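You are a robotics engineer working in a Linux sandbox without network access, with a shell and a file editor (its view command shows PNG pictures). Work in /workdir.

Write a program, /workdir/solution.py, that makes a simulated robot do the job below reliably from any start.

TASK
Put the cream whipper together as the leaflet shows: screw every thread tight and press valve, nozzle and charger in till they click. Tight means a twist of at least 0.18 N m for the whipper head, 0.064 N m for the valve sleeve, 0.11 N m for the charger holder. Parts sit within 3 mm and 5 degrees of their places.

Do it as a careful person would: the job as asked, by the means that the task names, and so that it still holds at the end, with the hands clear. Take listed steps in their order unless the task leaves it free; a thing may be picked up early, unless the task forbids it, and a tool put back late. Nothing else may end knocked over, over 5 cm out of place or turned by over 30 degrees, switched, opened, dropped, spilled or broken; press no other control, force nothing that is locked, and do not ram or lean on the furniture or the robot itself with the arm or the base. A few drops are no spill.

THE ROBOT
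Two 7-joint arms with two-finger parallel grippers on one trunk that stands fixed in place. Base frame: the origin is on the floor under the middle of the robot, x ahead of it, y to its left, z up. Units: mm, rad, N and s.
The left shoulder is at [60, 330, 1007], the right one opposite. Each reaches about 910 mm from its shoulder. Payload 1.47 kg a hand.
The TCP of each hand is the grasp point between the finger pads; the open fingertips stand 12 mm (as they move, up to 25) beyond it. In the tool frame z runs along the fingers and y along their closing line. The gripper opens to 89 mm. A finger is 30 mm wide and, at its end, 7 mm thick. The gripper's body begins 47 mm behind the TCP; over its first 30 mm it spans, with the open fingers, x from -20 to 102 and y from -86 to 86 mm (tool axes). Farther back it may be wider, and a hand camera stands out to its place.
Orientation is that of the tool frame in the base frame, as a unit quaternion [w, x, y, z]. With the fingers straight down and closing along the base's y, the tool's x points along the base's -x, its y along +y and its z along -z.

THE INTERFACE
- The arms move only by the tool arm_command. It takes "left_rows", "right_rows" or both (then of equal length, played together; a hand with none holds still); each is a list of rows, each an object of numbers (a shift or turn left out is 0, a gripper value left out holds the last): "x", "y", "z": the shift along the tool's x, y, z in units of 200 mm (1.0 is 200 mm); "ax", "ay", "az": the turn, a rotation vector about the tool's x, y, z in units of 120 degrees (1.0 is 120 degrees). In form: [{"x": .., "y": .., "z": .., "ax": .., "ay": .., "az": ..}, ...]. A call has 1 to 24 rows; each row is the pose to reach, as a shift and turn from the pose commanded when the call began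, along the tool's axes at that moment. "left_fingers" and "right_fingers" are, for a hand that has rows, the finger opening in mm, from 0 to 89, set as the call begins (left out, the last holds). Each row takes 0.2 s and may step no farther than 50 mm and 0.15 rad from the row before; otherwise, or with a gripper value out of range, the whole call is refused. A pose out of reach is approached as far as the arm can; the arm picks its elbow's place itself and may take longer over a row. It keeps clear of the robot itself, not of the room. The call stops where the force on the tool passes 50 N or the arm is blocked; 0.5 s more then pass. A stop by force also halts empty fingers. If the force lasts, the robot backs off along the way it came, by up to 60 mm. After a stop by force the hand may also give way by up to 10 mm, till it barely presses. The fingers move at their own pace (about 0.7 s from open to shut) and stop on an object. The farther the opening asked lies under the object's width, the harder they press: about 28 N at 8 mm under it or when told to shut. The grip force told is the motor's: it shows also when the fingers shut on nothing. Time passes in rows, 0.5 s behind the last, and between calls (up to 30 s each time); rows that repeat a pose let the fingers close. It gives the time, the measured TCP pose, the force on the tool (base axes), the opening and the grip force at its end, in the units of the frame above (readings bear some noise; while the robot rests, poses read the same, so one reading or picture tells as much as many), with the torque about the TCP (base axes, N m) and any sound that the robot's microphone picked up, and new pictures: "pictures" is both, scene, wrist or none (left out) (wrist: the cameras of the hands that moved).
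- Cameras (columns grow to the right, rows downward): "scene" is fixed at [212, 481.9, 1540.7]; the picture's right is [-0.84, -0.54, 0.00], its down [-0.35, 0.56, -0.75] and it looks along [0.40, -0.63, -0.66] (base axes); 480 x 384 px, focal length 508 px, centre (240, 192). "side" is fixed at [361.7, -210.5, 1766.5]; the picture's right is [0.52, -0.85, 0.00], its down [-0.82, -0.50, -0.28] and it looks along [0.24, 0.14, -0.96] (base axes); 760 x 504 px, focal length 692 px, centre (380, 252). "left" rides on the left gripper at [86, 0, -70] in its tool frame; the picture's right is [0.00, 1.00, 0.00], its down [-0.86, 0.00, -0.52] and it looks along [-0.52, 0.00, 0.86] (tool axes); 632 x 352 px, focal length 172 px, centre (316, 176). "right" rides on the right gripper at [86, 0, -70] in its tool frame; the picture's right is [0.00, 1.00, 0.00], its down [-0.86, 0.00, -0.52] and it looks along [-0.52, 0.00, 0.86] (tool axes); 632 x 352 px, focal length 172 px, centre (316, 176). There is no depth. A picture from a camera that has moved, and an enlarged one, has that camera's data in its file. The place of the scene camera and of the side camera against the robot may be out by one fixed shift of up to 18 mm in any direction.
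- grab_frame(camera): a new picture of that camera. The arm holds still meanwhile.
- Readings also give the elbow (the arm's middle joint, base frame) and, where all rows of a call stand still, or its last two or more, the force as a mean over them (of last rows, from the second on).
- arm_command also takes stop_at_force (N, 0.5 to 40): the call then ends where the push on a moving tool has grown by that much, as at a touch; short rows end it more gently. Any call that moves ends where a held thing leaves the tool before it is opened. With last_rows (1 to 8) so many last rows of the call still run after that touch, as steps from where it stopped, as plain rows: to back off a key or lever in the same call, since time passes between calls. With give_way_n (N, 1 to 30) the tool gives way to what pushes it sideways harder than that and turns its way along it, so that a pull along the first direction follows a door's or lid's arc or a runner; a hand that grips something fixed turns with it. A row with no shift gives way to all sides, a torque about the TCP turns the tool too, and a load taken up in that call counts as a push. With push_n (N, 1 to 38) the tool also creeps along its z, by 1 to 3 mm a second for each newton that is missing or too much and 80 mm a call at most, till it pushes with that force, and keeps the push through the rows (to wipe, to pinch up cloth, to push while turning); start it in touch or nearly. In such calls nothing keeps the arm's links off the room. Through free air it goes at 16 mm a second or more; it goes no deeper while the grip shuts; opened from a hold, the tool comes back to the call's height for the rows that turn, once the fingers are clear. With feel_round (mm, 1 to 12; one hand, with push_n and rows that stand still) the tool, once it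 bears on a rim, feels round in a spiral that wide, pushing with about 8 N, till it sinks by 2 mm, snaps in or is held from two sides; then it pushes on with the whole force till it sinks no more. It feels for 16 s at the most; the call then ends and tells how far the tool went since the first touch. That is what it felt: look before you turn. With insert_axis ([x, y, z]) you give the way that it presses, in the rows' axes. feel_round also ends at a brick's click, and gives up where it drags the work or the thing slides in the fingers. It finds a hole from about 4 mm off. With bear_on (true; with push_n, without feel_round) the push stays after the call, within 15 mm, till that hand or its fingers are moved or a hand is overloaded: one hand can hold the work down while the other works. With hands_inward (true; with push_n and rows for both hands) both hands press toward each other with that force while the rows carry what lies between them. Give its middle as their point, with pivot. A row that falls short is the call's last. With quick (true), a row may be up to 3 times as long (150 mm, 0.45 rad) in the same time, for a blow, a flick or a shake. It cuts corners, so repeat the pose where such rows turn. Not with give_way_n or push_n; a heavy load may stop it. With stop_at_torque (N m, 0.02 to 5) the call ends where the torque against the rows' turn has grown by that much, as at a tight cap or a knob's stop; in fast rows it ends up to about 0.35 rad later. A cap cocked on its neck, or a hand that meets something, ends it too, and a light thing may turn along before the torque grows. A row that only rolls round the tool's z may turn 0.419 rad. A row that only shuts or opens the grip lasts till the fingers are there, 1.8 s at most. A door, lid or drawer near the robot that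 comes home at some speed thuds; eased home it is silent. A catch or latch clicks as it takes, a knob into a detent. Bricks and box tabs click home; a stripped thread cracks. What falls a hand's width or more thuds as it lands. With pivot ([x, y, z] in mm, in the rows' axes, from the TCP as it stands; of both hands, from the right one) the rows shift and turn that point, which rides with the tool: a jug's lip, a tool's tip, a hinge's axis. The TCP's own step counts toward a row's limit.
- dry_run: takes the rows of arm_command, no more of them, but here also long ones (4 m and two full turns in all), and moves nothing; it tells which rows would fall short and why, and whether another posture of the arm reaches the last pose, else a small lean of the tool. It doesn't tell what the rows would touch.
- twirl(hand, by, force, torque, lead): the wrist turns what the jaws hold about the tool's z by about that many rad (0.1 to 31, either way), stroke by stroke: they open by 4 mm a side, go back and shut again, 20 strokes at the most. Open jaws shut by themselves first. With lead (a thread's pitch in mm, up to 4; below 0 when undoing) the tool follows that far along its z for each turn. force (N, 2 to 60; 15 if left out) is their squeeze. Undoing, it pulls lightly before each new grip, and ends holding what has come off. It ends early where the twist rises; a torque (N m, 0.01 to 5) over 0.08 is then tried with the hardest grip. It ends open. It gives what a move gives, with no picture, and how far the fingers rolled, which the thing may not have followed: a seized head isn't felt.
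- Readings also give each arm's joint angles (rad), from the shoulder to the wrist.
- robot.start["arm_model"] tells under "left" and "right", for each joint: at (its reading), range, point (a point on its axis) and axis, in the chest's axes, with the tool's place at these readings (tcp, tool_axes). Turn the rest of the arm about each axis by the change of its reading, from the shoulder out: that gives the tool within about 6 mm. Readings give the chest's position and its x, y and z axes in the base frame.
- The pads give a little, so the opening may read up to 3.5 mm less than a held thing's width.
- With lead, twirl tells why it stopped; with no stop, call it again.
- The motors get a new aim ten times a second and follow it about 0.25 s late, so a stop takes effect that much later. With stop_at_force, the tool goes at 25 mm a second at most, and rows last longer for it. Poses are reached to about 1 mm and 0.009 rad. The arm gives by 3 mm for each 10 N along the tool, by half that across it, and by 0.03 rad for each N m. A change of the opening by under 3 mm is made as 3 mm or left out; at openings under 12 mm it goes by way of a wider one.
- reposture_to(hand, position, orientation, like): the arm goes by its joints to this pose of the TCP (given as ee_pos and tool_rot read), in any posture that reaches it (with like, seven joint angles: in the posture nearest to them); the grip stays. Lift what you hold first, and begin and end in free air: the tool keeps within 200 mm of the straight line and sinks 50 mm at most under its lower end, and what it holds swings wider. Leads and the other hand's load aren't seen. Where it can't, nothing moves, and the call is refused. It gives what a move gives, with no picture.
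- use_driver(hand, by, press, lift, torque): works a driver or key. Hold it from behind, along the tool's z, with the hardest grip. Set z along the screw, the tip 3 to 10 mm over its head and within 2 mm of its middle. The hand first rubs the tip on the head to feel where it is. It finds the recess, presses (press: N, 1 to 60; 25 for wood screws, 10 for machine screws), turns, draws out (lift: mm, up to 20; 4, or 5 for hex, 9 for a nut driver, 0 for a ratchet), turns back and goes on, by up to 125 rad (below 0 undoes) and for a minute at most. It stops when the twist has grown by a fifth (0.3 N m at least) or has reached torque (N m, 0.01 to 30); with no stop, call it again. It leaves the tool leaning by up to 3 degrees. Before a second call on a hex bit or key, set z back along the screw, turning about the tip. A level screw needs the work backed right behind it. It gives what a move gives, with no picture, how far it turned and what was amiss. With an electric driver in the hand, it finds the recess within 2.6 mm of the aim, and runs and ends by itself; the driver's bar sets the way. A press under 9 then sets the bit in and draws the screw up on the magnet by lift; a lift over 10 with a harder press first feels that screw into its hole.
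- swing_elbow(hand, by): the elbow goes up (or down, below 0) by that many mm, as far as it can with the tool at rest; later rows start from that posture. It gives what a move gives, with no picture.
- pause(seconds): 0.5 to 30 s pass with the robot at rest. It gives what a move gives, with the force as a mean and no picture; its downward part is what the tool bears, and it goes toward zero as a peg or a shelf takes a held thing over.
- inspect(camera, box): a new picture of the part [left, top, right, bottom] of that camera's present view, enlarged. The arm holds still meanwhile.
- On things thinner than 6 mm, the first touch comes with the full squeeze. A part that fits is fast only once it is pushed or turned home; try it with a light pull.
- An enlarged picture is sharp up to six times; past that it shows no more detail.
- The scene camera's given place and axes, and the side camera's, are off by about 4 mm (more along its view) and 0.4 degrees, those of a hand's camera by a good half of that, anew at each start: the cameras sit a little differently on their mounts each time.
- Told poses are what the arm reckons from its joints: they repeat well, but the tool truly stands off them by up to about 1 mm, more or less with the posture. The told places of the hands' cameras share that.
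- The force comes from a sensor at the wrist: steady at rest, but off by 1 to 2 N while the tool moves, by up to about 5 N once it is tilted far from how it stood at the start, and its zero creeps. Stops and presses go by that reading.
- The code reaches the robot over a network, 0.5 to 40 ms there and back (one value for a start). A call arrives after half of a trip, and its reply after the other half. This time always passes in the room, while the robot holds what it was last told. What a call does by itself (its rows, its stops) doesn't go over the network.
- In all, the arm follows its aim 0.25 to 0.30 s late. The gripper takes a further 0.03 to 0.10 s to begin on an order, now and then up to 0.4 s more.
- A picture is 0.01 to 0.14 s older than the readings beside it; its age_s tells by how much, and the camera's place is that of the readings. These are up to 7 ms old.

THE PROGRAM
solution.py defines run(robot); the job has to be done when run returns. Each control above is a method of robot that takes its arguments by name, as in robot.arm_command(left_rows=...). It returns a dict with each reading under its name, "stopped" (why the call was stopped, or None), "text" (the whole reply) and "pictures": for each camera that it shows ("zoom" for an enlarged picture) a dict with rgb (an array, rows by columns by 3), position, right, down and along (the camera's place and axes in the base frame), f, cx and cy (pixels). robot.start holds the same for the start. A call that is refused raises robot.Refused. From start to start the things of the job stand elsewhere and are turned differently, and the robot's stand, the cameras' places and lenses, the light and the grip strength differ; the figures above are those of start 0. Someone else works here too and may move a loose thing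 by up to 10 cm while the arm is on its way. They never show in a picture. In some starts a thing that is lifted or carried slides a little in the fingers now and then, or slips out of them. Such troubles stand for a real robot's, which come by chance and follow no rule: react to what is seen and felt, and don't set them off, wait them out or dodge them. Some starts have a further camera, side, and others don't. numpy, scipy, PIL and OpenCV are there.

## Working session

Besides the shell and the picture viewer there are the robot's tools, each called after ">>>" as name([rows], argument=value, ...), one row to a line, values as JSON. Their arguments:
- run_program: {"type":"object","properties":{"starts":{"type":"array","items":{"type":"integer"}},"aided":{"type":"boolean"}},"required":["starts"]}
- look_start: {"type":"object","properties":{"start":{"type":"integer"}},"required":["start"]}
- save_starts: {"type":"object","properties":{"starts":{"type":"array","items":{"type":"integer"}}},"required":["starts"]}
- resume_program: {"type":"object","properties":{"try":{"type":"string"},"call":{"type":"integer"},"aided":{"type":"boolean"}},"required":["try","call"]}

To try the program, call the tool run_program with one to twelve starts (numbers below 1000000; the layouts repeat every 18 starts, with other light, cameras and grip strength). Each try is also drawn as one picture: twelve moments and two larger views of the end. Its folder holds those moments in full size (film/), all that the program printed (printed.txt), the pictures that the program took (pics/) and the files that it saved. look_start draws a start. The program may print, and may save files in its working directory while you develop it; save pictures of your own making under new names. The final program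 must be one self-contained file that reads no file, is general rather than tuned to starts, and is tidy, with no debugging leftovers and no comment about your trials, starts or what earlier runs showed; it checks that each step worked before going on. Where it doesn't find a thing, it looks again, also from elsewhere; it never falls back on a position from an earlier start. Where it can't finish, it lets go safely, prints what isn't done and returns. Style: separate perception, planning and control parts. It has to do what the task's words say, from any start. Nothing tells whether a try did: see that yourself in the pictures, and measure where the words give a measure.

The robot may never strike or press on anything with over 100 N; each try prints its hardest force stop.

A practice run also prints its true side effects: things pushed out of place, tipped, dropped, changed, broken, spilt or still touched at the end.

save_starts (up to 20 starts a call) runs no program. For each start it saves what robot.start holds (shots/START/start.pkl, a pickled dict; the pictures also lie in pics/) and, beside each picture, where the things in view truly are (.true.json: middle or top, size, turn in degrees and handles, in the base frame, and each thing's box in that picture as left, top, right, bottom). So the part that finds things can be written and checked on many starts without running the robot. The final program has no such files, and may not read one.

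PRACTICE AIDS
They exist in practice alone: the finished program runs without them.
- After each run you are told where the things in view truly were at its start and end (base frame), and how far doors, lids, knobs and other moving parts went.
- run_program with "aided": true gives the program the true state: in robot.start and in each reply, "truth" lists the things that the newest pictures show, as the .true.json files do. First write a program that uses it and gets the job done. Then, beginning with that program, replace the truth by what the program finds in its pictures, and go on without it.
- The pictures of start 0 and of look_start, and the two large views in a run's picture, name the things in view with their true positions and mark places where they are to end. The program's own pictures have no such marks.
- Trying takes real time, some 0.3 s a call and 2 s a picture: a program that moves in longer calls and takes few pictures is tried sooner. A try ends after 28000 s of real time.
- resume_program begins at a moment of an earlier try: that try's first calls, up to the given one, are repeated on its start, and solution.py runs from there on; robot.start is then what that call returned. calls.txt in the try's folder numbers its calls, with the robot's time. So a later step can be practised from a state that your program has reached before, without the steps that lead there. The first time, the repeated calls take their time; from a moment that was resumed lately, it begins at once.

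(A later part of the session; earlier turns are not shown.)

```bash
cd /workdir; cat src/d_find.py src/c_fit.py
```

```text
from c_fit import *
# ---8<---
# ============================================================================ perception: finding things

Sighting = namedtuple('Sighting', 'pose support')


def finger_outline(view, side):
    """The tip, the inner edge and the outer edge of one open finger."""
    edges = [((15, 3, -1.6), (15, 6, -1.6), (0, 0, 1), 0.5), ((11, 0.4, -1), (-11, 0.4, -1), (0, -1, 0), 2.0),
             ((15, 7.5, -2), (15, 7.5, -18), (0, 1, 0), 2.0)]
    root, mirror = np.array([0, view.opening / 2, finger_tip(view.opening)]), np.array([1, side, 1])
    rows = np.vstack([segment((root + a) * mirror, (root + b) * mirror, out * mirror, spacing, False)
                      for a, b, out, spacing in edges])
    points, tangents = view.tool(rows[:, :3]), rows[:, 3:6] @ view.tool.R.T
    normal = unit(np.cross(tangents, points - view.camera.p))
    normal *= np.sign(np.sum(normal @ view.tool.R * rows[:, 6:9], axis=1))[:, None]
    return Outline(points, tangents, normal, rows[:, 9] > 0, np.full(len(rows), COLOURS.index('black')))


def calibrate_mount(views):
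    """The camera's true place on the hand, from a picture of each finger, and how well the fingers show."""
    mount = CAMERA_MOUNT
    outlines = [finger_outline(view, side) for view, side in zip(views, (1, -1))]
    for reach in (7.0, 4.0, 2.0, 1.0):
        motion = settle(outlines, views, views[0].camera.p, reach, spread(10.0, 1e-5), np.zeros(6))
        mount = mount.shifted(-motion[:3] @ views[0].tool.R)
        for view in views:
            view.camera = view.tool * mount
    marks = [edge_strengths(view, outline, np.linspace(-0.2, 0.2, 3)).max(axis=1) > 0.3
             for view, outline in zip(views, outlines)]
    return mount, float(np.mean(marks))


def level_map(views, grid, measure):
    """A measure of the tones at grid points, averaged over the views that see them."""
    seen = [view.sees(grid) for view in views]
    total = sum(measure(view.tone_at(grid)) * mask for view, mask in zip(views, seen))
    return (total / np.maximum(sum(seen), 1)).astype(np.float32)


def saturation(tone):
    return tone[..., 0] + tone[..., 1]


def find_table(views):
    """Where the table's top begins (x) and where it ends on the left (y)."""
    def border(profiles):
        step = ndimage.convolve1d(profiles, [1.0] * 4 + [0.0] + [-1.0] * 4, axis=0, mode='nearest')
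        return int(np.percentile(step, 35, axis=1).argmax())
    grid = level_grid((460.0, -120.0), (150.0, 240.0), 1.5, TABLE)
    front = grid[border(level_map(views, grid, saturation)), 0, 0]
    grid = level_grid((front + 130.0, 280.0), (120.0, 200.0), 1.5, TABLE)[:, ::-1]
    return front, grid[0, border(level_map(views, grid, saturation).T), 1]


def find_grey_edge(views, centre, half_size, length):
    """The frame at the middle of a straight stretch along which the wood gives way to something grey behind it."""
    best, spacing = [], 2.0
    for yaw in np.radians(np.arange(-8.0, 8.5, 1.0)):
        grid = Pose(np.r_[centre, 0.0], rot_z(yaw))(level_grid((0.0, 0.0), half_size, spacing, TABLE + 3.0))
        grey = ramp(-level_map(views, grid, saturation), 0.05, 0.3)
        step = ndimage.convolve1d(grey, [1.0] * 5 + [0.0] + [-1.0] * 5, axis=0, mode='nearest')
        score = ndimage.uniform_filter1d(step, int(length / spacing), axis=1, mode='constant')
        place = grid[np.unravel_index(score.argmax(), score.shape)]
        best.append((score.max(), Pose(place - 3.0 * UP, rot_z(yaw))))
    return max(best, key=lambda entry: entry[0])[1]


def fit_level(shape, pose, views, reaches, blockers=()):
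    """Refine the pose of a thing that stands flat on the table."""
    return fit(shape, pose, views, reaches, spread((reaches[0], reaches[0], 0.05), (1e-4, 1e-4, 0.01 * reaches[0])),
               blockers, 3.0)


def find_back_row(views, front, left):
    """The poses of the scale and of the leaflet's lower edge, which stands to its right."""
    leaflet = find_grey_edge(views, (front + 300.0, left - 450.0), (90.0, 320.0), 2 * LEAFLET_HALF_WIDTH)
    leaflet = fit_level(LEAFLET, leaflet * LEAFLET_SLOPE, views, (20.0, 10.0, 4.0)) * LEAFLET_SLOPE.inverse()
    end = leaflet.p[1] + LEAFLET_HALF_WIDTH
    scale = find_grey_edge(views, (front + 300.0, (left + end) / 2), (90.0, max(left - end, 40.0) / 2), 150.0)
    return fit_level(SCALE, scale * Pose([104.0, 0, 0]), views, (16.0, 8.0, 4.0)), leaflet


def find_board(views, centre, half_size):
    """The parts board, by its four straight sides."""
    best, spacing = [], 2.0
    half = BOARD.solids[0].half[:2]
    for yaw in np.radians(np.arange(-12.0, 13.0, 2.0)):
        frame = Pose(np.r_[centre[:2], 0.0], rot_z(yaw))
        grid = frame(level_grid((0.0, 0.0), half_size + half, spacing, TABLE + 10.0))
        bright, score = level_map(views, grid, lambda tone: tone[..., 2]), 1.0
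        for axis in (0, 1):
            edge = ndimage.maximum_filter1d(np.minimum(np.abs(np.gradient(bright, axis=axis)), 0.06), 2, axis)
            side = ndimage.uniform_filter1d(edge, int(2 * half[1 - axis] / spacing), 1 - axis)
            for sign in (1, -1):
                score = score * np.roll(side, sign * int(round(half[axis] / spacing)), axis)
        rim = (half / spacing).astype(int)
        inner = score[rim[0]:-rim[0], rim[1]:-rim[1]]
        place = grid[tuple(np.unravel_index(inner.argmax(), inner.shape) + rim)]
        best.append((inner.max(), Pose(place - 10.0 * UP, frame.R)))
    return fit_level(BOARD, max(best, key=lambda entry: entry[0])[1], views, (6.0, 3.0, 2.0))


def peaks(score, count, radius):
    """The highest separate peaks of a map."""
    top = (score == ndimage.maximum_filter(score, 2 * radius + 1)) & (score > 0.1)
    return np.argwhere(top)[np.argsort(-score[top])[:count]]


def match(image, inside):
    """How well a colour map is filled inside a mask and empty just around it."""
    around = ndimage.binary_dilation(inside, iterations=4) & ~ndimage.binary_dilation(inside)
    return cv2.filter2D(image, -1, (inside / inside.sum() - 0.8 * around / around.sum()).astype(np.float32),
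                        borderType=cv2.BORDER_CONSTANT)


def guesses(part, views, centre, half_size, allowed, count):
    """Rough poses of a part from its colour, seen as if from straight above."""
    spacing, found = 1.5, []
    marker = part.solids[-1] if part is BOTTLE else part.solids[0]
    colour = COLOURS.index(marker.colour)
    patch = level_grid((0.0, 0.0), 2 * [spacing * np.ceil(max(part.length / 2, part.radius) / spacing + 6)], spacing, 0.0)
    rests = {marker.heights[-1]: [(np.eye(3), marker.distance(patch + (marker.heights[-1] - 0.01) * UP) < 0)]}
    if part in SLENDER:
        sideways = [align(UP, heading(yaw)) for yaw in np.linspace(0, 2 * np.pi, 24, endpoint=False)]
        rests[part.radius] = [(R, marker.distance(patch @ R + part.middle) < 0) for R in sideways]
    for height, poses in rests.items():
        floor = TABLE + (0.0 if part is BOTTLE else 4.0)
        grid = level_grid(centre[:2], half_size, spacing, floor + height)
        image = level_map(views, grid, lambda tone: likeness(tone)[..., colour])
        scores = np.array([match(image, inside) for _, inside in poses])
        for row, column in peaks(scores.max(axis=0) * allowed(grid), count, 8):
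            R, place = poses[scores[:, row, column].argmax()][0], grid[row, column]
            middle = place if len(poses) > 1 else place + (part.length / 2 - height) * UP
            found.append((scores[:, row, column].max(), Pose(middle - R @ part.middle, R)))
    return [pose for score, pose in found if score > 0.55 * max(score for score, _ in found)]


def on_end(part, pose):
    return part in SLENDER and abs(pose.z[2]) > 0.7


def levelled(part, pose):
    """A pose with its tilt set to the one at which the part rests on a level top, if that is close to it."""
    rises = np.array([1.0, -1.0] + [0.0] * (part in SLENDER) + [-0.158] * (part is NOZZLE))
    rise = rises[np.abs(np.arcsin(rises) - np.arcsin(np.clip(pose.z[2], -1, 1))).argmin()]
    level = pose.turned(align(pose.z, rise * UP + np.sqrt(1 - rise ** 2) * heading(azimuth(pose.z))), pose(part.middle))
    return level if np.abs(level(part.skin) - pose(part.skin))[:, 2].max() < 2.4 else pose


def variants(part, pose):
    """Poses that look much like a pose, to be told apart by fitting each."""
    if part is BOTTLE:
        turns = [np.eye(3)]
    elif part is HEAD:
        turns = [rot_z(yaw) for yaw in np.linspace(0, 2 * np.pi, 12, endpoint=False)]
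    elif part is SEAL:
        turns = [np.eye(3)] + [turn(0.45 * heading(yaw)) for yaw in np.linspace(0, 2 * np.pi, 4, endpoint=False)]
    else:
        turns = [np.eye(3), turn(np.pi * (heading(0.0) if on_end(part, pose) else UP))]
    return [pose.turned(R, pose(part.middle)) for R in turns]


def wrong_way_round(pose, views):
    """From 0 to 1: how much the holder's ends speak against a pose. Its mouth is dark, its top is not."""
    doubts = [0.0]
    for view, (height, sign) in itertools.product(views, ((0.0, -1.0), (HOLDER.length, 1.0))):
        eye = pose.local(view.camera.p) - height * UP
        if sign * unit(eye)[2] > 0.28 and view.sees(pose(height * UP)):
            face = np.vstack([radius * circle(radius, 2.0) for radius in (3.0, 6.0)])
            wall = [HOLDER.radius * heading(azimuth(eye) + angle) - sign * depth * UP
                    for angle in np.linspace(-0.9, 0.9, 7) for depth in (8.0, 12.0, 16.0, 20.0)]
            face, wall = (view.tone_at(pose(np.add(points, height * UP)))[:, 2] for points in (face, wall))
            doubts.append(ramp(sign * (np.percentile(wall, 15) - np.percentile(face, 25) - 0.55), 0.0, 0.5))
    return max(doubts)


def refine(part, starts, views, blockers):
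    """The best fit of a part from several starting poses, and the other fits."""
    slack = spread((10, 10, 0.05), 1e-4) if part is BOTTLE else spread(8.0, 0.3)
    rough = [fit(part, pose, views, (7.0, 4.0), slack, blockers, 3.0) for pose in starts]
    rough.sort(key=lambda pose: -support(part, pose, views, blockers, 3.0))
    fine = [fit(part, pose, views, (4.0, 2.0, 1.5), slack, blockers) for pose in rough[:4]]
    trust = [1.0 - 0.3 * wrong_way_round(pose, views) if part is HOLDER else 1.0 for pose in fine]
    rated = [Sighting(pose, share * support(part, pose, views, blockers)) for pose, share in zip(fine, trust)]
    return sorted(rated, key=lambda sighting: -sighting.support)


def locate(part, views, centre, half_size, on_table, others):
    """Sightings of a part within a level rectangle, the best first; others are the things already known."""
    def vacant(points):
        gaps = [shape.distance(pose.local(points)) for shape, pose in others if shape.colour == part.colour]
        return on_table(points) & (np.min(gaps, axis=0) > 2.0 if gaps else True)
    blockers = [(shape, pose) for shape, pose in others if shape.radius > 25.0]
    found = []
    for guess in guesses(part, views, centre, half_size, vacant, 3):
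        found += refine(part, variants(part, guess), views, blockers)
    found = [sighting for sighting in found if vacant(sighting.pose(part.middle))]
    return sorted(found, key=lambda sighting: -sighting.support * (0.8 if on_end(part, sighting.pose) else 1.0))


def find_in_hand(part, held, view):
    """A part's pose in the frame of the tool that holds it; it may have slid or swung between the pads."""
    tool, anchor = view.tool, held(part.middle)
    shape = Squashed(part, tool.R[:, 1], view.opening + 1.0) if part is SEAL else part
    firm, loose = (spread((4.0, 0.4, 2.0), (0.01, swing, 0.15 if part is HEAD else 0.01), tool.R) for swing in (0.01, 0.15))
    starts = [(held, firm, 1.0)] + [(held.shifted(slide), firm, 0.93) for slide in ([-7, 0, 0], [7, 0, 0], [0, 0, 5])]
    starts += [(held.turned(rot_y(swing), anchor), loose, 0.85) for swing in (0.0, -0.3, 0.3)]
    fits = [fit(shape, tool * start, [view], (4.0, 2.0, 1.0), slack) for start, slack, _ in starts]
    marks = [trust * support(shape, pose, [view]) for pose, (_, _, trust) in zip(fits, starts)]
    best = fits[int(np.argmax(marks))]
    # One picture says little of depth: a shift along the line of sight counts only as far as one across it bears it out.
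    sight, shift = unit(tool(anchor) - view.camera.p), best(part.middle) - tool(anchor)
    limit = 0.3 + np.linalg.norm(np.cross(sight, shift))
    best = best.shifted((np.clip(shift @ sight, -limit, limit) - shift @ sight) * sight)
    return Sighting(tool.inverse() * best, max(marks))
from b_shapes import *
# ---8<---
# ============================================================================ perception: pictures and model fitting

CAMERA_MOUNT = Pose([85.5, 0.0, -69.45], rot_y(-np.radians(31.12)) @ rot_z(np.pi / 2))
FRAME_SIZE = np.array([632.0, 352.0])
FOCAL_LENGTH = 172.0
TABLE = 780.0


def finger_tip(opening):
    """How far the fingertips stand beyond the TCP; their links swing them forward as they shut."""
    return 25.0 - 52.3 + np.sqrt(52.3 ** 2 - (opening / 2 - 10.0) ** 2)


def ramp(value, low, high):
    return np.clip((value - low) / (high - low), 0.0, 1.0)


def sample(image, pixels):
    grid = np.asarray(pixels, np.float32).reshape(len(pixels), -1, 2)
    values = cv2.remap(image, grid, None, cv2.INTER_LINEAR, borderMode=cv2.BORDER_REPLICATE)
    return values.reshape(np.shape(pixels)[:-1] + image.shape[2:])


def tones(rgb):
    """Log red/green, log green/blue and log brightness: shadows change only the last."""
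    log = np.log(cv2.GaussianBlur(rgb.astype(np.float32), (0, 0), 0.9) + 6.0)
    return np.stack([log[..., 0] - log[..., 1], log[..., 1] - log[..., 2], log.mean(axis=-1)], -1)


def likeness(tone):
    """How well tones, taken against the table's wood, match each of COLOURS (last axis)."""
    warm, yellow, bright = np.moveaxis(tone, -1, 0)
    red, blue = ramp(warm, 0.2, 0.6), ramp(-warm - yellow, 0.75, 1.25)
    gold = ramp(yellow, 0.07, 0.3) * (1 - red)
    grey = ramp(-warm - yellow, 0.12, 0.42) * (1 - blue)
    wood = (1 - red) * (1 - blue) * (1 - gold) * (1 - grey)
    return np.stack([red, blue, gold, grey * ramp(-bright, -0.1, 0.5), grey * ramp(bright, -0.3, 0.3),
                     grey * ramp(bright, -1.0, -0.5), wood], -1)


class View:
    """A picture from a hand camera, with the tool's pose and the opening at that moment."""

    def __init__(self, picture, tcp, opening, mount, wood):
        axes = np.stack([picture[key] for key in ('right', 'down', 'along')], 1)
        self.tool = Pose(tcp, Rotation.from_matrix(axes).as_matrix() @ CAMERA_MOUNT.R.T)
        self.opening = opening
        self.camera = self.tool * mount
        self.f = float(picture['f'])
        self.centre = np.array([picture['cx'], picture['cy']], float) - 0.5
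        self.rgb = np.asarray(picture['rgb'])
        self.tone = tones(self.rgb)
        self.wood = self._table_tone() if wood is None else wood
        self.tone[..., :2] -= self.wood
        self.tone[..., 2] -= self._lighting()

    def _table_tone(self):
        ahead = level_grid((620.0, -80.0), (80.0, 240.0), 4.0, TABLE)
        return np.median(sample(self.tone, self.project(ahead))[..., :2], axis=(0, 1))

    def _lighting(self):
        """The brightness that wood has around each pixel."""
        small = self.tone[::8, ::8]
        weight = (np.hypot(small[..., 0], small[..., 1]) < 0.13).astype(np.float32)
        usual = np.median(small[..., 2][weight > 0]) if weight.mean() > 0.05 else np.median(small[..., 2])
        total, share = (cv2.GaussianBlur(image, (0, 0), 9) for image in (weight * small[..., 2], weight))
        return cv2.resize((total + 0.03 * usual) / (share + 0.03), self.tone.shape[1::-1])

    def project(self, points):
        q = self.camera.local(points)
        return self.centre + self.f * q[..., :2] / np.maximum(q[..., 2:], 1.0)

    def tone_at(self, points):
        return sample(self.tone, self.project(points))

    def sees(self, points):
        """Which points lie in the picture and not behind the camera's own gripper."""
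        pixels, size = self.project(points), np.array(self.tone.shape[1::-1])
        seen = np.all((pixels > 3) & (pixels < size - 4), axis=-1)
        eye, half, tip = self.tool.local(self.camera.p), self.opening / 2, finger_tip(self.opening)
        sight = self.tool.local(points) - eye
        boxes = [((-15, half + 0.5, tip - 42), (15, half + 7, tip + 0.5)),
                 ((-9, half + 1, tip - 45), (9, half + 13, tip - 8)),
                 ((-17, half - 4, tip - 80), (17, half + 45, tip - 39)), ((-40, -1, -160), (22, 56, -45))]
        for corner, opposite in boxes:
            for side in ([1, 1, 1], [1, -1, 1]):
                a, b = ((np.multiply(end, side) - eye) / (sight + 1e-9) for end in (corner, opposite))
                enter, leave = np.minimum(a, b).max(axis=-1), np.maximum(a, b).min(axis=-1)
                seen &= (enter >= leave) | (enter <= 0) | (enter >= 1)
        return seen


def level_grid(centre, half_size, spacing, height):
    """Points of a level rectangle; rows run along x, columns along y."""
    xs, ys = (c + np.arange(-half, half + 1e-6, spacing) for c, half in zip(centre, half_size))
    return np.stack(np.broadcast_arrays(xs[:, None], ys[None], height), -1)


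def stitch(whole, tiles):
    """Join enlarged tiles into one picture, evening out their exposures against the whole frame."""
    corners = np.array([[-tile['cx'], -tile['cy']] for tile in tiles])
    origin = corners.min(0)
    height, width = tiles[0]['rgb'].shape[:2]
    places = np.round(corners - origin).astype(int)
    rgb = np.zeros((places[:, 1].max() + height, places[:, 0].max() + width, 3), np.float32)
    filled = np.zeros(rgb.shape[:2], bool)
    for tile, (u, v) in zip(tiles, places):
        k = whole['f'] / tile['f']
        left, top = whole['cx'] - k * tile['cx'], whole['cy'] - k * tile['cy']
        same = cv2.getRectSubPix(whole['rgb'], (int(k * width), int(k * height)),
                                 (left + k * width / 2 - 0.5, top + k * height / 2 - 0.5))
        rgb[v:v + height, u:u + width] = tile['rgb'] * same.mean() / max(tile['rgb'].mean(), 1.0)
        filled[v:v + height, u:u + width] = True
    rgb[~filled] = cv2.dilate(rgb, np.ones((5, 5)))[~filled]
    return dict(tiles[0], rgb=np.clip(rgb, 0, 255).astype(np.uint8), cx=-origin[0], cy=-origin[1])


def visible(outline, view, blockers=()):
    """The piece of an outline that a view shows; blockers are (shape, pose) pairs that may hide it."""
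    keep = view.sees(outline.points)
    for shape, pose in blockers:
        keep &= ~shape.hides(pose.local(outline.points), pose.local(view.camera.p))
    return Outline(*(column[keep] for column in outline))


def edge_strengths(view, outline, offsets):
    """For each outline point, how much like its edge the picture looks at each outward offset (mm)."""
    pixel = np.linalg.norm(outline.points - view.camera.p, axis=1)[:, None, None] / view.f
    width = np.maximum(1.7 * pixel, 0.3) * outline.outward[:, None]
    places = outline.points[:, None] + offsets[:, None] * outline.outward[:, None]
    inner, outer = (np.mean([view.tone_at(places + side * width + shift * outline.tangents[:, None])
                             for shift in (-0.7, 0.0, 0.7)], axis=0) for side in (-1, 1))
    step = np.linalg.norm((inner - outer) / (0.25, 0.3, 0.7), axis=-1)
    own = np.take_along_axis(likeness(inner) - likeness(outer), outline.colour[:, None, None], -1)[..., 0]
    own = np.where(outline.crease[:, None], np.abs(own), own)
    return step * (0.6 + np.clip(own, -0.4, 0.6))


def settle(outlines, views, centre, reach, slack, drift):
    """The small motion (shift, turn about centre) that best lays outlines on the pictures' edges.

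    slack holds the motion's expected spread, a 6 x 6 matrix of its columns; drift is the motion made so far.
    """
    offsets = np.linspace(-reach, reach, 41)
    strength = np.vstack([edge_strengths(view, outline, offsets) for view, outline in zip(views, outlines)])
    before, middle, after = strength[:, :-2], strength[:, 1:-1], strength[:, 2:]
    peaks = np.where((middle >= before) & (middle > after), np.tanh(middle / 0.8), 0.0)
    places = offsets[1:-1] + 0.025 * reach * (after - before) / np.maximum(2 * middle - before - after, 1e-6)
    lever = np.vstack([np.c_[o.outward, np.cross(o.points - centre, o.outward)] for o in outlines])
    stiffness, motion, rows = np.linalg.inv(slack @ slack.T), np.zeros(6), np.arange(len(lever))
    for spread in reach * np.array([1.0, 0.7, 0.5, 0.35, 0.25, 0.2]):
        appeal = peaks / (1 + ((places - (lever @ motion)[:, None]) / spread) ** 2)
        best = appeal.argmax(axis=1)
        weight = appeal[rows, best] ** 2 / (spread + 0.3) ** 2
        motion = np.linalg.solve(lever.T * weight @ lever + stiffness,
                                 lever.T * weight @ places[rows, best] - stiffness @ drift)
    return motion


def spread(shift, tilt, axes=np.eye(3)):
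    """Slack for a fit: spreads of shift (mm) and turn (rad) along the given axes."""
    return np.kron(np.eye(2), axes) * np.r_[np.broadcast_to(shift, 3), np.broadcast_to(tilt, 3)]


def fit(shape, pose, views, reaches, slack, blockers=(), spacing=1.5):
    """Refine a pose so that the shape's edges lie on the pictures' edges."""
    drift, middle = np.zeros(6), getattr(shape, 'middle', np.zeros(3))
    for reach in reaches:
        pairs = [(visible(shape.outline(pose, view.camera.p, spacing), view, blockers), view) for view in views]
        pairs = [(outline, view) for outline, view in pairs if len(outline.points) > 3]
        if not pairs:
            break
        motion = settle(*zip(*pairs), pose(middle), reach, slack, drift)
        pose, drift = pose.turned(turn(motion[3:]), pose(middle)).shifted(motion[:3]), drift + motion
    return pose


def support(shape, pose, views, blockers=(), spacing=1.5):
    """From 0 to 1: how well the pictures bear out the shape's edges and colours at a pose."""
    marks, count = [], 0
    for view in views:
        whole = shape.outline(pose, view.camera.p, spacing)
        outline = visible(whole, view, blockers)
        if len(outline.points) > 3:
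            count += len(whole.points)
            edge = np.tanh(edge_strengths(view, outline, np.linspace(-0.6, 0.6, 5)).max(axis=1) / 0.8)
            inner, outer = (likeness(view.tone_at(outline.points + side * outline.outward)) for side in (-2.2, 2.2))
            own = np.where(outline.crease, 1.0, (inner - outer)[np.arange(len(edge)), outline.colour])
            marks.append(np.sqrt(edge) * (0.25 + 0.75 * ramp(own, 0.0, 0.6)) * ramp(edge, 0.05, 0.25))
    marks = np.concatenate(marks) if marks else np.zeros(1)
    return float(marks.sum() / max(len(marks), 0.5 * count, 1.0))
```

```bash
cd /workdir; cat src/a_geometry.py src/b_shapes.py; cat dev.py shim.py
```

```text
import contextlib
import functools
import heapq
import itertools
import re
from collections import namedtuple

import numpy as np
import cv2
from scipy import ndimage
from scipy.spatial.transform import Rotation

UP = np.array([0.0, 0.0, 1.0])


def unit(v):
    v = np.asarray(v, float)
    return v / np.maximum(np.linalg.norm(v, axis=-1, keepdims=True), 1e-12)


def turn(vector):
    """Rotation matrix of a rotation vector."""
    return cv2.Rodrigues(np.asarray(vector, float))[0]


def turn_vector(matrix):
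    return Rotation.from_matrix(matrix).as_rotvec()


def rot_y(angle):
    return turn([0.0, angle, 0.0])


def rot_z(angle):
    return turn([0.0, 0.0, angle])


def heading(angle):
    return np.array([np.cos(angle), np.sin(angle), 0.0])


def azimuth(v):
    return float(np.arctan2(v[1], v[0]))


def wrap(angle):
    return (angle + np.pi) % (2 * np.pi) - np.pi


def angle_between(a, b):
    return float(np.arccos(np.clip(unit(a) @ unit(b), -1.0, 1.0)))


def align(a, b):
    """The smallest rotation that takes direction a to direction b."""
    axis = np.cross(unit(a), unit(b))
    if np.linalg.norm(axis) < 1e-9:
        axis = np.cross(a, np.eye(3)[np.argmin(np.abs(a))])
    return turn(unit(axis) * angle_between(a, b))


class Pose:
    """A rigid frame: origin p and axes R (columns)."""

    def __init__(self, p, R=None):
        self.p = np.array(p, float)
        self.R = np.eye(3) if R is None else np.array(R, float)

    def __mul__(self, other):
        return Pose(self.p + self.R @ other.p, self.R @ other.R)

    def __call__(self, points):
        return np.asarray(points, float) @ self.R.T + self.p

    def local(self, points):
        return (np.asarray(points, float) - self.p) @ self.R

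    def inverse(self):
        return Pose(-self.R.T @ self.p, self.R.T)

    def shifted(self, shift):
        return Pose(self.p + shift, self.R)

    def turned(self, R, about):
        return Pose(about + R @ (self.p - about), R @ self.R)

    @property
    def z(self):
        return self.R[:, 2]


def tool_axes(bearing, lean=0.0, roll=0.0):
    """Fingers down with the camera toward the bearing, then raised toward it by lean."""
    return rot_z(bearing) @ rot_y(-lean) @ np.diag([1.0, -1.0, -1.0]) @ rot_z(roll)
from a_geometry import *
# ---8<---
# ============================================================================ shapes

Outline = namedtuple('Outline', 'points tangents outward crease colour')


class Lathe:
    """A body of revolution given by (height, radius) rings; creases are further rings that show."""

    def __init__(self, colour, rings, origin=(0, 0, 0), axis=UP, creases=()):
        self.colour, self.creases = colour, creases
        self.heights, self.radii = np.array(rings, float).T
        self.frame = Pose(origin, align(UP, np.asarray(axis, float)))

    def distance(self, points):
        q = self.frame.local(points)
        radial = np.sqrt(q[..., 0] ** 2 + q[..., 1] ** 2) - np.interp(q[..., 2], self.heights, self.radii)
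        axial = np.maximum(self.heights[0] - q[..., 2], q[..., 2] - self.heights[-1])
        outside = np.sqrt(np.maximum(radial, 0) ** 2 + np.maximum(axial, 0) ** 2)
        return outside + np.minimum(np.maximum(radial, axial), 0)

    def surface(self, spacing):
        heights = np.union1d(self.heights, np.arange(self.heights[0], self.heights[-1], spacing))
        rings = list(zip(heights, np.interp(heights, self.heights, self.radii)))
        rings += [(self.heights[end], radius) for end in (0, -1) for radius in np.arange(0, self.radii[end], spacing)]
        return self.frame(np.vstack([radius * circle(radius, spacing) + height * UP for height, radius in rings]))

    def curves(self, eye, spacing):
        """Rows of point, tangent, outward direction and crease flag for all that may show as an edge."""
        eye, rows = self.frame.local(eye), []
        rings = [(h, r, 0) for h, r in zip(self.heights, self.radii)] + [(h, r, 1) for h, r in self.creases]
        for height, radius, is_crease in rings:
            out = circle(radius, spacing)
            rows.append(np.c_[radius * out + height * UP, np.cross(UP, out), out, np.full(len(out), is_crease)])
        for h0, h1, r0, r1 in zip(self.heights, self.heights[1:], self.radii, self.radii[1:]):
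            cosine = (r0 + (r1 - r0) / (h1 - h0) * (eye[2] - h0)) / max(np.hypot(eye[0], eye[1]), 1e-6)
            if h1 - h0 >= 0.9 * spacing and abs(cosine) < 1:
                for sign in (1, -1):
                    out = heading(azimuth(eye) + sign * np.arccos(cosine))
                    rows.append(segment(r0 * out + h0 * UP, r1 * out + h1 * UP, out, spacing, False))
        rows, R = np.vstack(rows), self.frame.R
        return np.c_[self.frame(rows[:, :3]), rows[:, 3:6] @ R.T, rows[:, 6:9] @ R.T, rows[:, 9]]


class Plate(Lathe):
    """A level plate with round corners: a disc drawn out to all four sides."""

    def __init__(self, colour, rings, stretch):
        super().__init__(colour, rings)
        self.stretch = np.r_[stretch, 0.0]

    def distance(self, points):
        return super().distance(points - np.clip(points, -self.stretch, self.stretch))

    def surface(self, spacing):
        points = super().surface(spacing)
        return points + np.sign(points) * self.stretch

    def curves(self, eye, spacing):
        rows = [super().curves(eye, spacing)]
        rows[0][:, :3] += np.sign(rows[0][:, :3]) * self.stretch
        sides = [heading(quarter * np.pi / 2) for quarter in range(4)]
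        for (height, radius), out in itertools.product(zip(self.heights, self.radii), sides):
            middle, along = out * (self.stretch + radius) + height * UP, np.cross(UP, out) * self.stretch
            rows.append(segment(middle - along, middle + along, out, spacing, False))
        return np.vstack(rows)


class Block:
    """A box along its frame's axes."""

    def __init__(self, colour, corner, opposite):
        self.colour = colour
        self.centre, self.half = np.add(corner, opposite) / 2, np.abs(np.subtract(corner, opposite)) / 2

    def distance(self, points):
        x, y, z = (np.abs(points[..., k] - self.centre[k]) - self.half[k] for k in range(3))
        outside = np.sqrt(np.maximum(x, 0) ** 2 + np.maximum(y, 0) ** 2 + np.maximum(z, 0) ** 2)
        return outside + np.minimum(np.maximum(np.maximum(x, y), z), 0)

    def surface(self, spacing):
        steps = [np.linspace(-1, 1, int(2 * half / spacing) + 2) for half in self.half]
        grid = np.stack(np.meshgrid(*steps), -1).reshape(-1, 3)
        return self.centre + self.half * grid[np.abs(grid).max(axis=1) == 1]

    def curves(self, eye, spacing):
        rows = []
        for axis in range(3):
            for signs in ((1, 1), (1, -1), (-1, 1), (-1, -1)):
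                out, along = np.insert(signs, axis, 0), self.half * np.eye(3)[axis]
                middle = self.centre + self.half * out
                rows.append(segment(middle - along, middle + along, unit(out), spacing, False))
        return np.vstack(rows)


def circle(radius, spacing):
    angle = np.linspace(0, 2 * np.pi, max(8, int(2 * np.pi * radius / spacing)), endpoint=False)
    return np.c_[np.cos(angle), np.sin(angle), 0 * angle]


def segment(start, end, outward, spacing, is_crease):
    count = max(1, int(np.linalg.norm(end - start) / spacing))
    points = start + (np.arange(count)[:, None] + 0.5) / count * (end - start)
    return np.c_[points, np.tile(np.r_[unit(end - start), outward, is_crease], (count, 1))]


def rod(colour, start, end, radius):
    span = np.subtract(end, start)
    return Lathe(colour, [(0, radius), (np.linalg.norm(span), radius)], start, unit(span))


class Shape:
    """A rigid thing made of solids. Distances are negative inside."""

    RAY = np.geomspace(0.4, 120.0, 26)[:, None]

    def __init__(self, name, *solids):
        self.name, self.solids = name, solids
        corners = self.surface(40.0)
        self.hub = (corners.min(axis=0) + corners.max(axis=0)) / 2
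        self.span = np.linalg.norm(corners - self.hub, axis=1).max() + 5.0

    def distance(self, points):
        return functools.reduce(np.minimum, (solid.distance(points) for solid in self.solids))

    def surface(self, spacing):
        return np.vstack([solid.surface(spacing) for solid in self.solids])

    def hides(self, points, eye):
        """Which points have the thing between them and the eye, all in the thing's frame."""
        return self.distance(points[:, None] + self.RAY * unit(eye - points)[:, None]).min(axis=1) < -0.06

    def outline(self, pose, eye, spacing):
        """The edges seen from an eye; their outward directions are square to the line of sight."""
        eye, found = pose.local(eye), []
        for solid in self.solids:
            rows = solid.curves(eye, spacing)
            points, crease, sight = rows[:, :3], rows[:, 9] > 0, unit(eye - rows[:, :3])
            grazing = solid.distance(points[:, None] - self.RAY * sight[:, None]).min(axis=1) > -0.06
            normal = unit(np.cross(rows[:, 3:6], sight))
            probe = solid.distance(points + 0.3 * normal) - solid.distance(points - 0.3 * normal)
            side = np.where(crease | (np.abs(probe) < 0.02), np.sum(normal * rows[:, 6:9], axis=1), probe)
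            rows[:, 6:9] = normal * np.where(side < 0, -1.0, 1.0)[:, None]
            rows = rows[crease | grazing]
            rows = rows[~self.hides(rows[:, :3], eye)]
            found.append(np.c_[rows, np.full(len(rows), COLOURS.index(solid.colour))])
        rows = np.vstack(found)
        return Outline(pose(rows[:, :3]), rows[:, 3:6] @ pose.R.T, rows[:, 6:9] @ pose.R.T,
                       rows[:, 9] > 0, rows[:, 10].astype(int))


class Part(Shape):
    """A part of the whipper: on the whipper its z axis points up, and its origin is at its lower end."""

    def __init__(self, name, *solids):
        super().__init__(name, *solids)
        self.colour = solids[0].colour
        self.length, self.radius = float(solids[0].heights[-1]), float(solids[0].radii.max())
        self.middle = 0.5 * self.length * UP
        self.skin = self.surface(3.0)


class Squashed:
    """A soft part, pressed to some width along a direction."""

    def __init__(self, part, direction, width):
        self.part, self.middle = part, part.middle
        self.squash = np.eye(3) - (1.0 - width / (2 * part.radius)) * np.outer(direction, direction)

    def outline(self, pose, eye, spacing):
        outline = self.part.outline(pose, eye, spacing)
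        return outline._replace(points=pose.p + (outline.points - pose.p) @ self.squash,
                                tangents=unit(outline.tangents @ self.squash),
                                outward=unit(outline.outward @ np.linalg.inv(self.squash)))


class Assembly:
    """Parts joined into one body; members are (part, pose in the body's frame) pairs."""

    def __init__(self, members):
        self.members, self.middle = members, members[-1][1].p * UP

    def outline(self, pose, eye, spacing):
        pieces = []
        for part, place in self.members:
            outline = part.outline(pose * place, eye, spacing)
            for other, other_place in self.members:
                if other is not part and len(outline.points):
                    frame = pose * other_place
                    shown = ~other.hides(frame.local(outline.points), frame.local(eye))
                    outline = Outline(*(column[shown] for column in outline))
            pieces.append(outline)
        return Outline(*map(np.concatenate, zip(*pieces)))


COLOURS = ('red', 'blue', 'gold', 'black', 'white', 'steel', 'wood')
VALVE_BOSS = np.array([-16.0, 0.0, 40.0])
CHARGER_BOSS = np.array([15.0, 0.0, 40.0])

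BOTTLE = Part('bottle', Lathe('steel', [(0, 31), (100, 30.7), (118, 21), (135, 21)],
                              creases=[(10, 31), (100, 30.7), (135, 21)]),
              Lathe('black', [(135, 17), (135.1, 17)]))
SEAL = Part('seal', Lathe('red', [(0, 16.3), (7, 16.5), (7.01, 21), (10, 21)], creases=[(10, 12.5)]))
HEAD = Part('head', Lathe('steel', [(0, 28), (28, 27.7)], creases=[(28, 27.7)]),
            Lathe('gold', [(-12, 7), (-0.8, 7), (0, 6.3)], VALVE_BOSS),
            Lathe('gold', [(-12, 9), (-0.8, 9), (0, 8.3)], CHARGER_BOSS),
            rod('black', (0, 12, 31), (0, 33, 33), 3.2), rod('black', (0, 35, 30), (0, 45, 10), 3.2))
VALVE = Part('valve', Lathe('blue', [(0, 3), (1.3, 4), (10, 4), (10.01, 6.8), (21, 6.8), (22, 6)]))
SLEEVE = Part('sleeve', Lathe('black', [(0, 11), (25, 11), (28, 10.3), (28.01, 5), (35, 5), (36, 4.2)]))
NOZZLE = Part('nozzle', Lathe('white', [(0, 9), (16, 9), (36, 5.8)]))
CHARGER = Part('charger', Lathe('gold', [(0, 3.6), (0.7, 4.25), (8, 4.25), (8.01, 6), (16, 9), (56, 9),
                                         (62, 7), (65, 2.5)]))
HOLDER = Part('holder', Lathe('black', [(0, 13.4), (70, 13.4), (75, 11)], creases=[(0, 10.5), (70, 13.4), (75, 11)]))
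SLENDER = (VALVE, SLEEVE, NOZZLE, CHARGER, HOLDER)
PARTS = (BOTTLE, SEAL, HEAD) + SLENDER

# Where each part ends in the whipper's frame, and how far above that it first meets its mate.
Seat = namedtuple('Seat', 'place entry')
SEATS = {BOTTLE: Seat(Pose([0, 0, 0]), 0.0), SEAL: Seat(Pose([0, 0, 128]), 7.0), HEAD: Seat(Pose([0, 0, 120]), 18.0),
         VALVE: Seat(Pose([-16, 0, 150]), 10.0), SLEEVE: Seat(Pose([-16, 0, 148]), 24.0),
         NOZZLE: Seat(Pose([-16, 0, 176]), 8.0), CHARGER: Seat(Pose([15, 0, 152]), 8.0),
         HOLDER: Seat(Pose([15, 0, 148]), 69.0)}

BOARD = Shape('board', Block('wood', (-85, -105, 0), (85, 105, 10)),
              Lathe('wood', [(10, 10), (19.5, 10)], (55, 75, 0), creases=[(19.5, 4.6)]),
              Lathe('wood', [(10, 10), (19.5, 10)], (-55, 75, 0), creases=[(19.5, 4.6)]),
              Lathe('wood', [(10, 4.5), (16, 4.5)], (0, 75, 0)),
              Lathe('wood', [(10, 9.5), (28, 9.5)], (55, 15, 0), creases=[(28, 9.5)]))
SCALE = Shape('scale', Plate('white', [(13.5, 20), (18, 20)], (90, 65)))
LEAFLET_HALF_WIDTH = 210.0
LEAFLET = Shape('leaflet', Block('white', (0, -LEAFLET_HALF_WIDTH, 0), (4, LEAFLET_HALF_WIDTH, 297)))
LEAFLET_SLOPE = Pose([0, 0, 4], rot_y(np.radians(30.0)))
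import pickle,json,glob,numpy as np,cv2
def load(s): return pickle.load(open(f'/workdir/shots/{s}/start.pkl','rb'))
def truth(s):
    T={}
    for f in glob.glob(f'/workdir/shots/{s}/pics/*.true.json'):
        for t in json.load(open(f))['things']: T[t['name']]=t
    return T
def proj(p,X):
    d=np.asarray(X,float)-np.asarray(p['position'])
    z=d@np.asarray(p['along'])
    return np.stack([p['cx']+p['f']*(d@np.asarray(p['right']))/z,p['cy']+p['f']*(d@np.asarray(p['down']))/z],-1)
def ortho(p,z=780,xr=(350,1000),yr=(-500,600),res=2):
    xs=np.arange(xr[1],xr[0],-res);ys=np.arange(yr[1],yr[0],-res)
    X=np.stack(np.broadcast_arrays(xs[:,None],ys[None],z),-1)
    uv=proj(p,X).astype(np.float32)-0.5
    return cv2.remap(p['rgb'],uv[...,0],uv[...,1],cv2.INTER_LINEAR)
def grid(ims,n):
    h=max(i.shape[0] for i in ims);w=max(i.shape[1] for i in ims)
    ims=[np.pad(i,((0,h-i.shape[0]),(0,w-i.shape[1]),(0,0))) for i in ims]
    while len(ims)%n: ims.append(np.zeros_like(ims[0]))
    return np.vstack([np.hstack(ims[i:i+n]) for i in range(0,len(ims),n)])
def save(name,rgb): cv2.imwrite(f'/workdir/view/{name}.png',np.ascontiguousarray(rgb[:,:,::-1]))
def pic(path):
    p=json.load(open(path.replace('.png','.json')))
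    p={k:(np.array(v) if isinstance(v,list) else v) for k,v in p.items()}
    p['rgb']=cv2.imread(path)[:,:,::-1].copy();return p
def plane(p,o,ex,ey,xr,yr,res,step=10,lab=True):
    xs=np.arange(xr[0],xr[1],res);ys=np.arange(yr[0],yr[1],res)
    X=np.asarray(o,float)+xs[None,:,None]*np.asarray(ex)+ys[:,None,None]*np.asarray(ey)
    uv=proj(p,X).astype(np.float32)-0.5
    im=cv2.remap(p['rgb'],uv[...,0],uv[...,1],cv2.INTER_CUBIC)
    im=(255*(im/255.)**0.6).astype(np.uint8);ov=im.copy()
    for x in np.arange(np.ceil(xr[0]/step)*step,xr[1],step):
        u=int(round((x-xr[0])/res));cv2.line(ov,(u,0),(u,im.shape[0]),(0,255,255),1)
        if lab:cv2.putText(im,'%g'%x,(u+1,10),0,0.33,(255,255,0),1)
    for y in np.arange(np.ceil(yr[0]/step)*step,yr[1],step):
        v=int(round((y-yr[0])/res));cv2.line(ov,(0,v),(im.shape[1],v),(0,255,255),1)
        if lab:cv2.putText(im,'%g'%y,(0,v-1),0,0.33,(255,255,0),1)
    return cv2.addWeighted(im,0.75,ov,0.25,0)
def pk(f): return pickle.load(open(f,'rb'))
def data(s): return pk(f'/workdir/runs/00{6 if s<9 else 7}_start{s}/data.pkl')
def mk(p,mount=None,wood=None):
    from c_fit import View,CAMERA_MOUNT
    return View(p,p['tcp'][0],p.get('w',88.8),mount or CAMERA_MOUNT,wood)
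def mosaic(D,h,mount=None):
    from c_fit import stitch
    return mk(stitch(D[h+'_full'],D[h+'_tiles']),mount)
def top(v,z=790,xr=(380,900),yr=(-450,480),res=1.0):
    xs=np.arange(xr[1],xr[0],-res);ys=np.arange(yr[1],yr[0],-res)
    X=np.stack(np.broadcast_arrays(xs[:,None],ys[None],z),-1)
    return cv2.remap(v.rgb,v.project(X).astype(np.float32),None,cv2.INTER_LINEAR)
import sys; sys.path.insert(0,'/workdir/src'); np.set_printoptions(precision=2,suppress=True)

def draw(v,items,centre=None,size=None,out=None,gamma=0.7):
    """items: (shape,pose[,colour])"""
    from c_fit import visible
    k=1 if size is None else out/size
    im=(255*(v.rgb/255.)**gamma).astype(np.uint8); o=np.zeros(2)
    if centre is not None:
        u=v.project(np.asarray(centre,float)); o=u-size/2
        im=cv2.warpAffine(im,np.array([[k,0,-o[0]*k],[0,k,-o[1]*k]]),(out,out),flags=cv2.INTER_CUBIC)
    im=np.ascontiguousarray(im)
    for it in items:
        ol=it[0] if len(it)==1 else visible(it[0].outline(it[1],v.camera.p,2.0),v)
        for u in (v.project(ol.points)-o)*k: cv2.circle(im,(int(round(u[0]*4)),int(round(u[1]*4))),3,it[2] if len(it)>2 else (0,255,0),-1,cv2.LINE_AA,2)
    return im
def txt(im,t,y=11): cv2.putText(im,t,(2,y),0,0.4,(255,255,0),1,cv2.LINE_AA); return im
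def over(s,D=None):
    from a_geometry import Pose
    D=D or data(s); M=pk('/workdir/mounts.pkl')
    return [mosaic(D,h,Pose(*M[s,h])) for h in('left','right')],D['truth']
def rdir(r): return glob.glob(f'/workdir/runs/{int(r):03d}_start*')[0] if str(r).isdigit() else f'/workdir/runs/{r}'
_R={}
def rec(r):
    if r not in _R: _R[r]=pk(rdir(r)+'/dev.pkl')
    return _R[r]
def rview(r,n):
    from c_fit import View,Pose
    e=[v for v in rec(r)['views'] if v['n']==n][-1]
    rgb=cv2.imdecode(e['rgb'],1) if e['rgb'] is not None else cv2.imread(sorted(glob.glob(rdir(r)+'/pics/*_zoom.png'))[e['k']])[:,:,::-1].copy()
    v=View(dict(e['meta'],rgb=rgb),e['tcp'],e['opening'],Pose(*e['mount']),e['wood']); v.e=e; v.n=n; return v
def cell_at(r,n):
    """Cell rebuilt from a saved state"""
    import shim,h_cell
    st=rec(r)['states']; n=max(k for k in st if k<=n); d=st[n]
    class R: start=d['readings']
    c=h_cell.Cell(R); shim.undump(c,d); c.T=d['T']; shim.S.log=sys.stdout; return c
def film(r,ks,n=3,f=0.5):
    fs=sorted(glob.glob(rdir(r)+'/film/*.png')); save('a',grid([cv2.resize(cv2.imread(fs[k])[:,:,::-1],None,fx=f,fy=f,interpolation=cv2.INTER_AREA) for k in ks],n))
"""Dev wrapper: logs, truth comparison, state saving, resume."""
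import sys,time,pickle,os,traceback,copy
sys.path[:0]=['/workdir','/workdir/src']
import j_job as J,h_cell as H,i_handle as I,g_arm as G,d_find as D,f_plan as F
from j_job import *
np.set_printoptions(precision=1,suppress=True,linewidth=200)
NAMES={p.name:p for p in PARTS}
class S: k=0; n=0; t=0; T={}; views=[]; cell=None; log=None; trace=None; states={}; fits=[]
def log(*a): print('%5.0f #%d'%(S.t,S.n),*a,file=S.log,flush=True)
def patch(n,f):
    for m in (D,F,G,H,I,J):
        if hasattr(m,n): setattr(m,n,f)
_call=G.Arm.call
def call(a,name,**k):
    who=[]; f=sys._getframe(1)
    while f and len(who)<3:
        if f.f_code.co_name not in('follow','play','move','<listcomp>','call','picture','w','<lambda>'): who.append(f.f_code.co_name)
        f=f.f_back
    try: r=_call(a,name,**k)
    except Setback as e: print('REFUSED',name,e,file=S.trace,flush=True); raise
    S.k+=name=='inspect'; S.n+=1; S.t=r.get('t',S.t)
    for t in r.get('truth') or []: S.T[t['name'].split()[-1]]=dict(t,n=S.n)
    a.readings.pop('truth',None)
    if name!='inspect':
        q=a.kinematics.inverse(a.pose,0.,0.); dq=np.abs(a.joints-q).max() if q is not None else 9
        print('%d %.1f %s %s %s p%s b%.0f l%.0f dq%.2f F%s Tz%.3f w%.1f/%.1f %s %s %s'%(S.n,S.t,a.side[0],name[:5],'<'.join(who),a.pose.p,np.degrees(azimuth(a.pose.R[:,1]))+90,np.degrees(angle_between(a.pose.z,-UP)),dq,a.reading('force'),a.reading('ft_torque')[2],a.opening,a.reading('grip_force'),(r['stopped'] or '').split('):')[-1].split(';')[0][:60],r.get('heard') or '',[v for k,v in r.items() if 'first touch' in k] or ''),file=S.trace,flush=True)
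    if r.get('heard'): log('  heard',r['heard'],'in',who)
    if r.get('stopped') and not any(w in r['stopped'] for w in('as much as was asked','torque grew','it sank')): log('  STOP',r['stopped'].split(';')[0][:110],who)
    return r
G.Arm.call=call
_view=G.Arm.view
def view(a,p):
    v=_view(a,p); v.n=S.n
    S.views.append(dict(n=S.n,k=S.k-1,side=a.side,tcp=a.pose.p,opening=a.opening,mount=(a.mount.p,a.mount.R),wood=a.wood,truth=dict(S.T),
        meta={k:x for k,x in p.items() if k!='rgb'},rgb=cv2.imencode('.png',p['rgb'])[1] if p['rgb'].shape[1]>700 else None,who=sys._getframe(2).f_code.co_name,
        poses={k.name:(q.p,q.R) for k,q in S.cell.poses.items()},load=a.load and (a.load.part.name,a.load.held.p,a.load.held.R)))
    return v
G.Arm.view=view
def centre(part,pose): return pose(part.middle+([0,9,6] if part is HEAD else 0))
def err(part,pose):
    t=S.T.get(part.name); c=centre(part,pose); tilt=np.degrees(angle_between(pose.z,UP))
    s='%s at %s tilt%.0f az%.0f'%(part.name,c,tilt,np.degrees(azimuth(pose.z if tilt>45 else pose.R[:,0])))
    if t and S.n-t['n']<25:
        s+=' ERR%s t%s'%(c-t['centre'],t['tilt'])
        if part is HEAD: s+=' dyaw%.0f'%np.degrees(wrap(azimuth(pose.R[:,0])-np.radians(t['yaw'])))
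    return s
def wrapf(n,after=None,before=None):
    f=getattr(J,n)
    def w(*a,**k):
        if before: before(*a)
        r=f(*a,**k)
        if after: after(r,*a)
        return r
    patch(n,w)
def rec(r,cell,part,views,reach):
    log('  see',*([err(part,r.pose),'s%.2f'%r.support] if r else [part.name,'NONE']),[v.n for v in views])
    S.fits.append(('see',part.name,[v.n for v in views],r and (r.pose.p,r.pose.R)))
wrapf('recognise',rec)
wrapf('survey',lambda r,c:[log('  survey',err(p,q)) for p,q in c.poses.items()]+[log('  room',c.room.front,c.room.left,c.room.scale.p,c.room.leaflet.p,c.board.p)],lambda c:log('SURVEY'))
wrapf('confirm',lambda r,c,a,p,v:log('  confirm',err(p,c.poses[p])))
def sw(r,c,*a):
    q=c.poses[BOTTLE]; log('  whipper s%.2f'%r,err(HEAD,c.poses[HEAD]) if HEAD in c.fitted else err(BOTTLE,q))
wrapf('sight_whipper',sw)
def fh(r,part,held,view):
    log('  inhand s%.2f'%r.support,err(part,view.tool*r.pose),'moved',r.pose(part.middle)-held(part.middle),'%.1fdeg'%np.degrees(angle_between(r.pose.z,held.z)),view.n)
wrapf('find_in_hand',fh)
wrapf('pick',lambda r,c,a,p,g,v:log('  holds w%.1f f%.1f'%(a.opening,a.reading('grip_force'))),lambda c,a,p,g,v:log('PICK',a.side,p.name,'cost%.1f open%.0f lean%.0f'%(g.cost,g.opening,np.degrees(angle_between(g.tool.z,-UP)))))
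wrapf('put_down',None,lambda c,a,rest:log('PUT',rest(a.load.part.middle)))
wrapf('steady_bottle',lambda r,c:log('  steady w%.1f f%.1f'%(c.left.opening,c.left.reading('grip_force')),c.site.place),lambda c:log('STEADY'))
wrapf('lower',lambda r,c,tool:log('  lower',r,'off',c.right.pose.p-tool.p))
wrapf('press',None,lambda c,p:log('PRESS',p.name)); wrapf('screw',None,lambda c,p:(log('SCREW',p.name),TW.clear()))
_tw=G.Arm.twist; TW=[]
def tw(a): TW.append(_tw(a)); return TW[-1]
G.Arm.twist=tw
def st(r,a,thread,zero):
    log('  stroke',r,' '.join('%.0f'%(1000*(x-zero)) for x in TW[1:])); del TW[1:]
wrapf('tighten',st); wrapf('swivel',None,lambda c,a:log('PRESS swivel %.2f'%a)); wrapf('square',None,lambda c,p:log('PRESS square'))
_route=Planner.route
def route(*a):
    t=time.time(); r=_route(*a); t=time.time()-t
    if r is None or t>4: log('  route',r and len(r),'%.0fs'%t,a[1].p,a[3].p)
    return r
Planner.route=route
P=lambda q:q and (q.p,q.R)
def dump(c):
    arm=lambda a:dict(mount=P(a.mount),wood=a.wood,aim=P(a.aim),cal=a in c.calibrated,load=a.load and(a.load.part.name,P(a.load.held),a.load.width))
    N=lambda x:[p.name for p in x]
    return dict(arms=[arm(c.left),arm(c.right)],room=c.room and (c.room.front,c.room.left,P(c.room.scale),P(c.room.leaflet)),board=P(c.board),site=c.site and (c.site.place,P(c.site.hold)),
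      poses={p.name:P(q) for p,q in c.poses.items()},fitted=N(c.fitted),steadying=c.steadying,examined=N(c.examined),fast=N(c.fast),readings={k:v for k,v in c.right.readings.items() if k not in('pictures','text')},T=dict(S.T))
def undump(c,d):
    for a,e in zip((c.left,c.right),d['arms']):
        a.mount,a.wood,a.aim=Pose(*e['mount']),e['wood'],Pose(*e['aim'])
        if e['cal']: c.calibrated.add(a)
        if e['load']: a.load=Load(NAMES[e['load'][0]],Pose(*e['load'][1]),e['load'][2])
    if d['room']: c.room=Room(d['room'][0],d['room'][1],Pose(*d['room'][2]),Pose(*d['room'][3])); c.board=Pose(*d['board'])
    if d['site']: h=Pose(*d['site'][1]); c.site=Site(d['site'][0],h,arm_body(c.left.kinematics,c.left.kinematics.inverse(h),h,62.))
    c.poses={NAMES[k]:Pose(*q) for k,q in d['poses'].items()}; c.fitted=[NAMES[k] for k in d['fitted']]; c.steadying=d['steadying']
    c.examined={NAMES[k] for k in d['examined']}; c.fast={NAMES[k] for k in d['fast']}
def adv(c): S.states[S.n]=dump(c); log('-')
wrapf('advance',None,adv)
SB=[]
def pr(s):
    log('>>',s); SB.append(s)
    if len(SB)>=4 and len(set(SB[-4:]))==1: raise KeyboardInterrupt
J.print=pr
def run(robot,resume=None,steps=None):
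    S.log,S.trace=open('log.txt','w'),open('trace.txt','w'); C=H.Cell; t0=time.time()
    def mk(robot):
        if resume:
            d=pickle.load(open(f'/workdir/runs/{resume[0]}/dev.pkl','rb'))['states'][resume[1]]
            class R: start=dict(d['readings'],**{k:v for k,v in robot.start.items() if k!='pictures'}); __getattr__=lambda s,k:getattr(robot,k)
            c=C(R()); undump(c,d); S.n=resume[1]
        else: c=C(robot)
        S.cell=c; return c
    J.Cell=mk
    if steps:
        f=J.advance; k=[0]
        def w(c):
            k[0]+=1
            if k[0]>steps: S.states[S.n]=dump(c); log('-'); raise KeyboardInterrupt
            f(c)
        J.advance=w
    try: J.run(robot)
    except KeyboardInterrupt: pass
    except Exception: log('CRASH',traceback.format_exc()); print(traceback.format_exc()[-600:])
    log('END real %.0fs cpu %.0fs'%(time.time()-t0,time.process_time()))
    pickle.dump(dict(states=S.states,views=S.views,fits=S.fits),open('dev.pkl','wb'))
```

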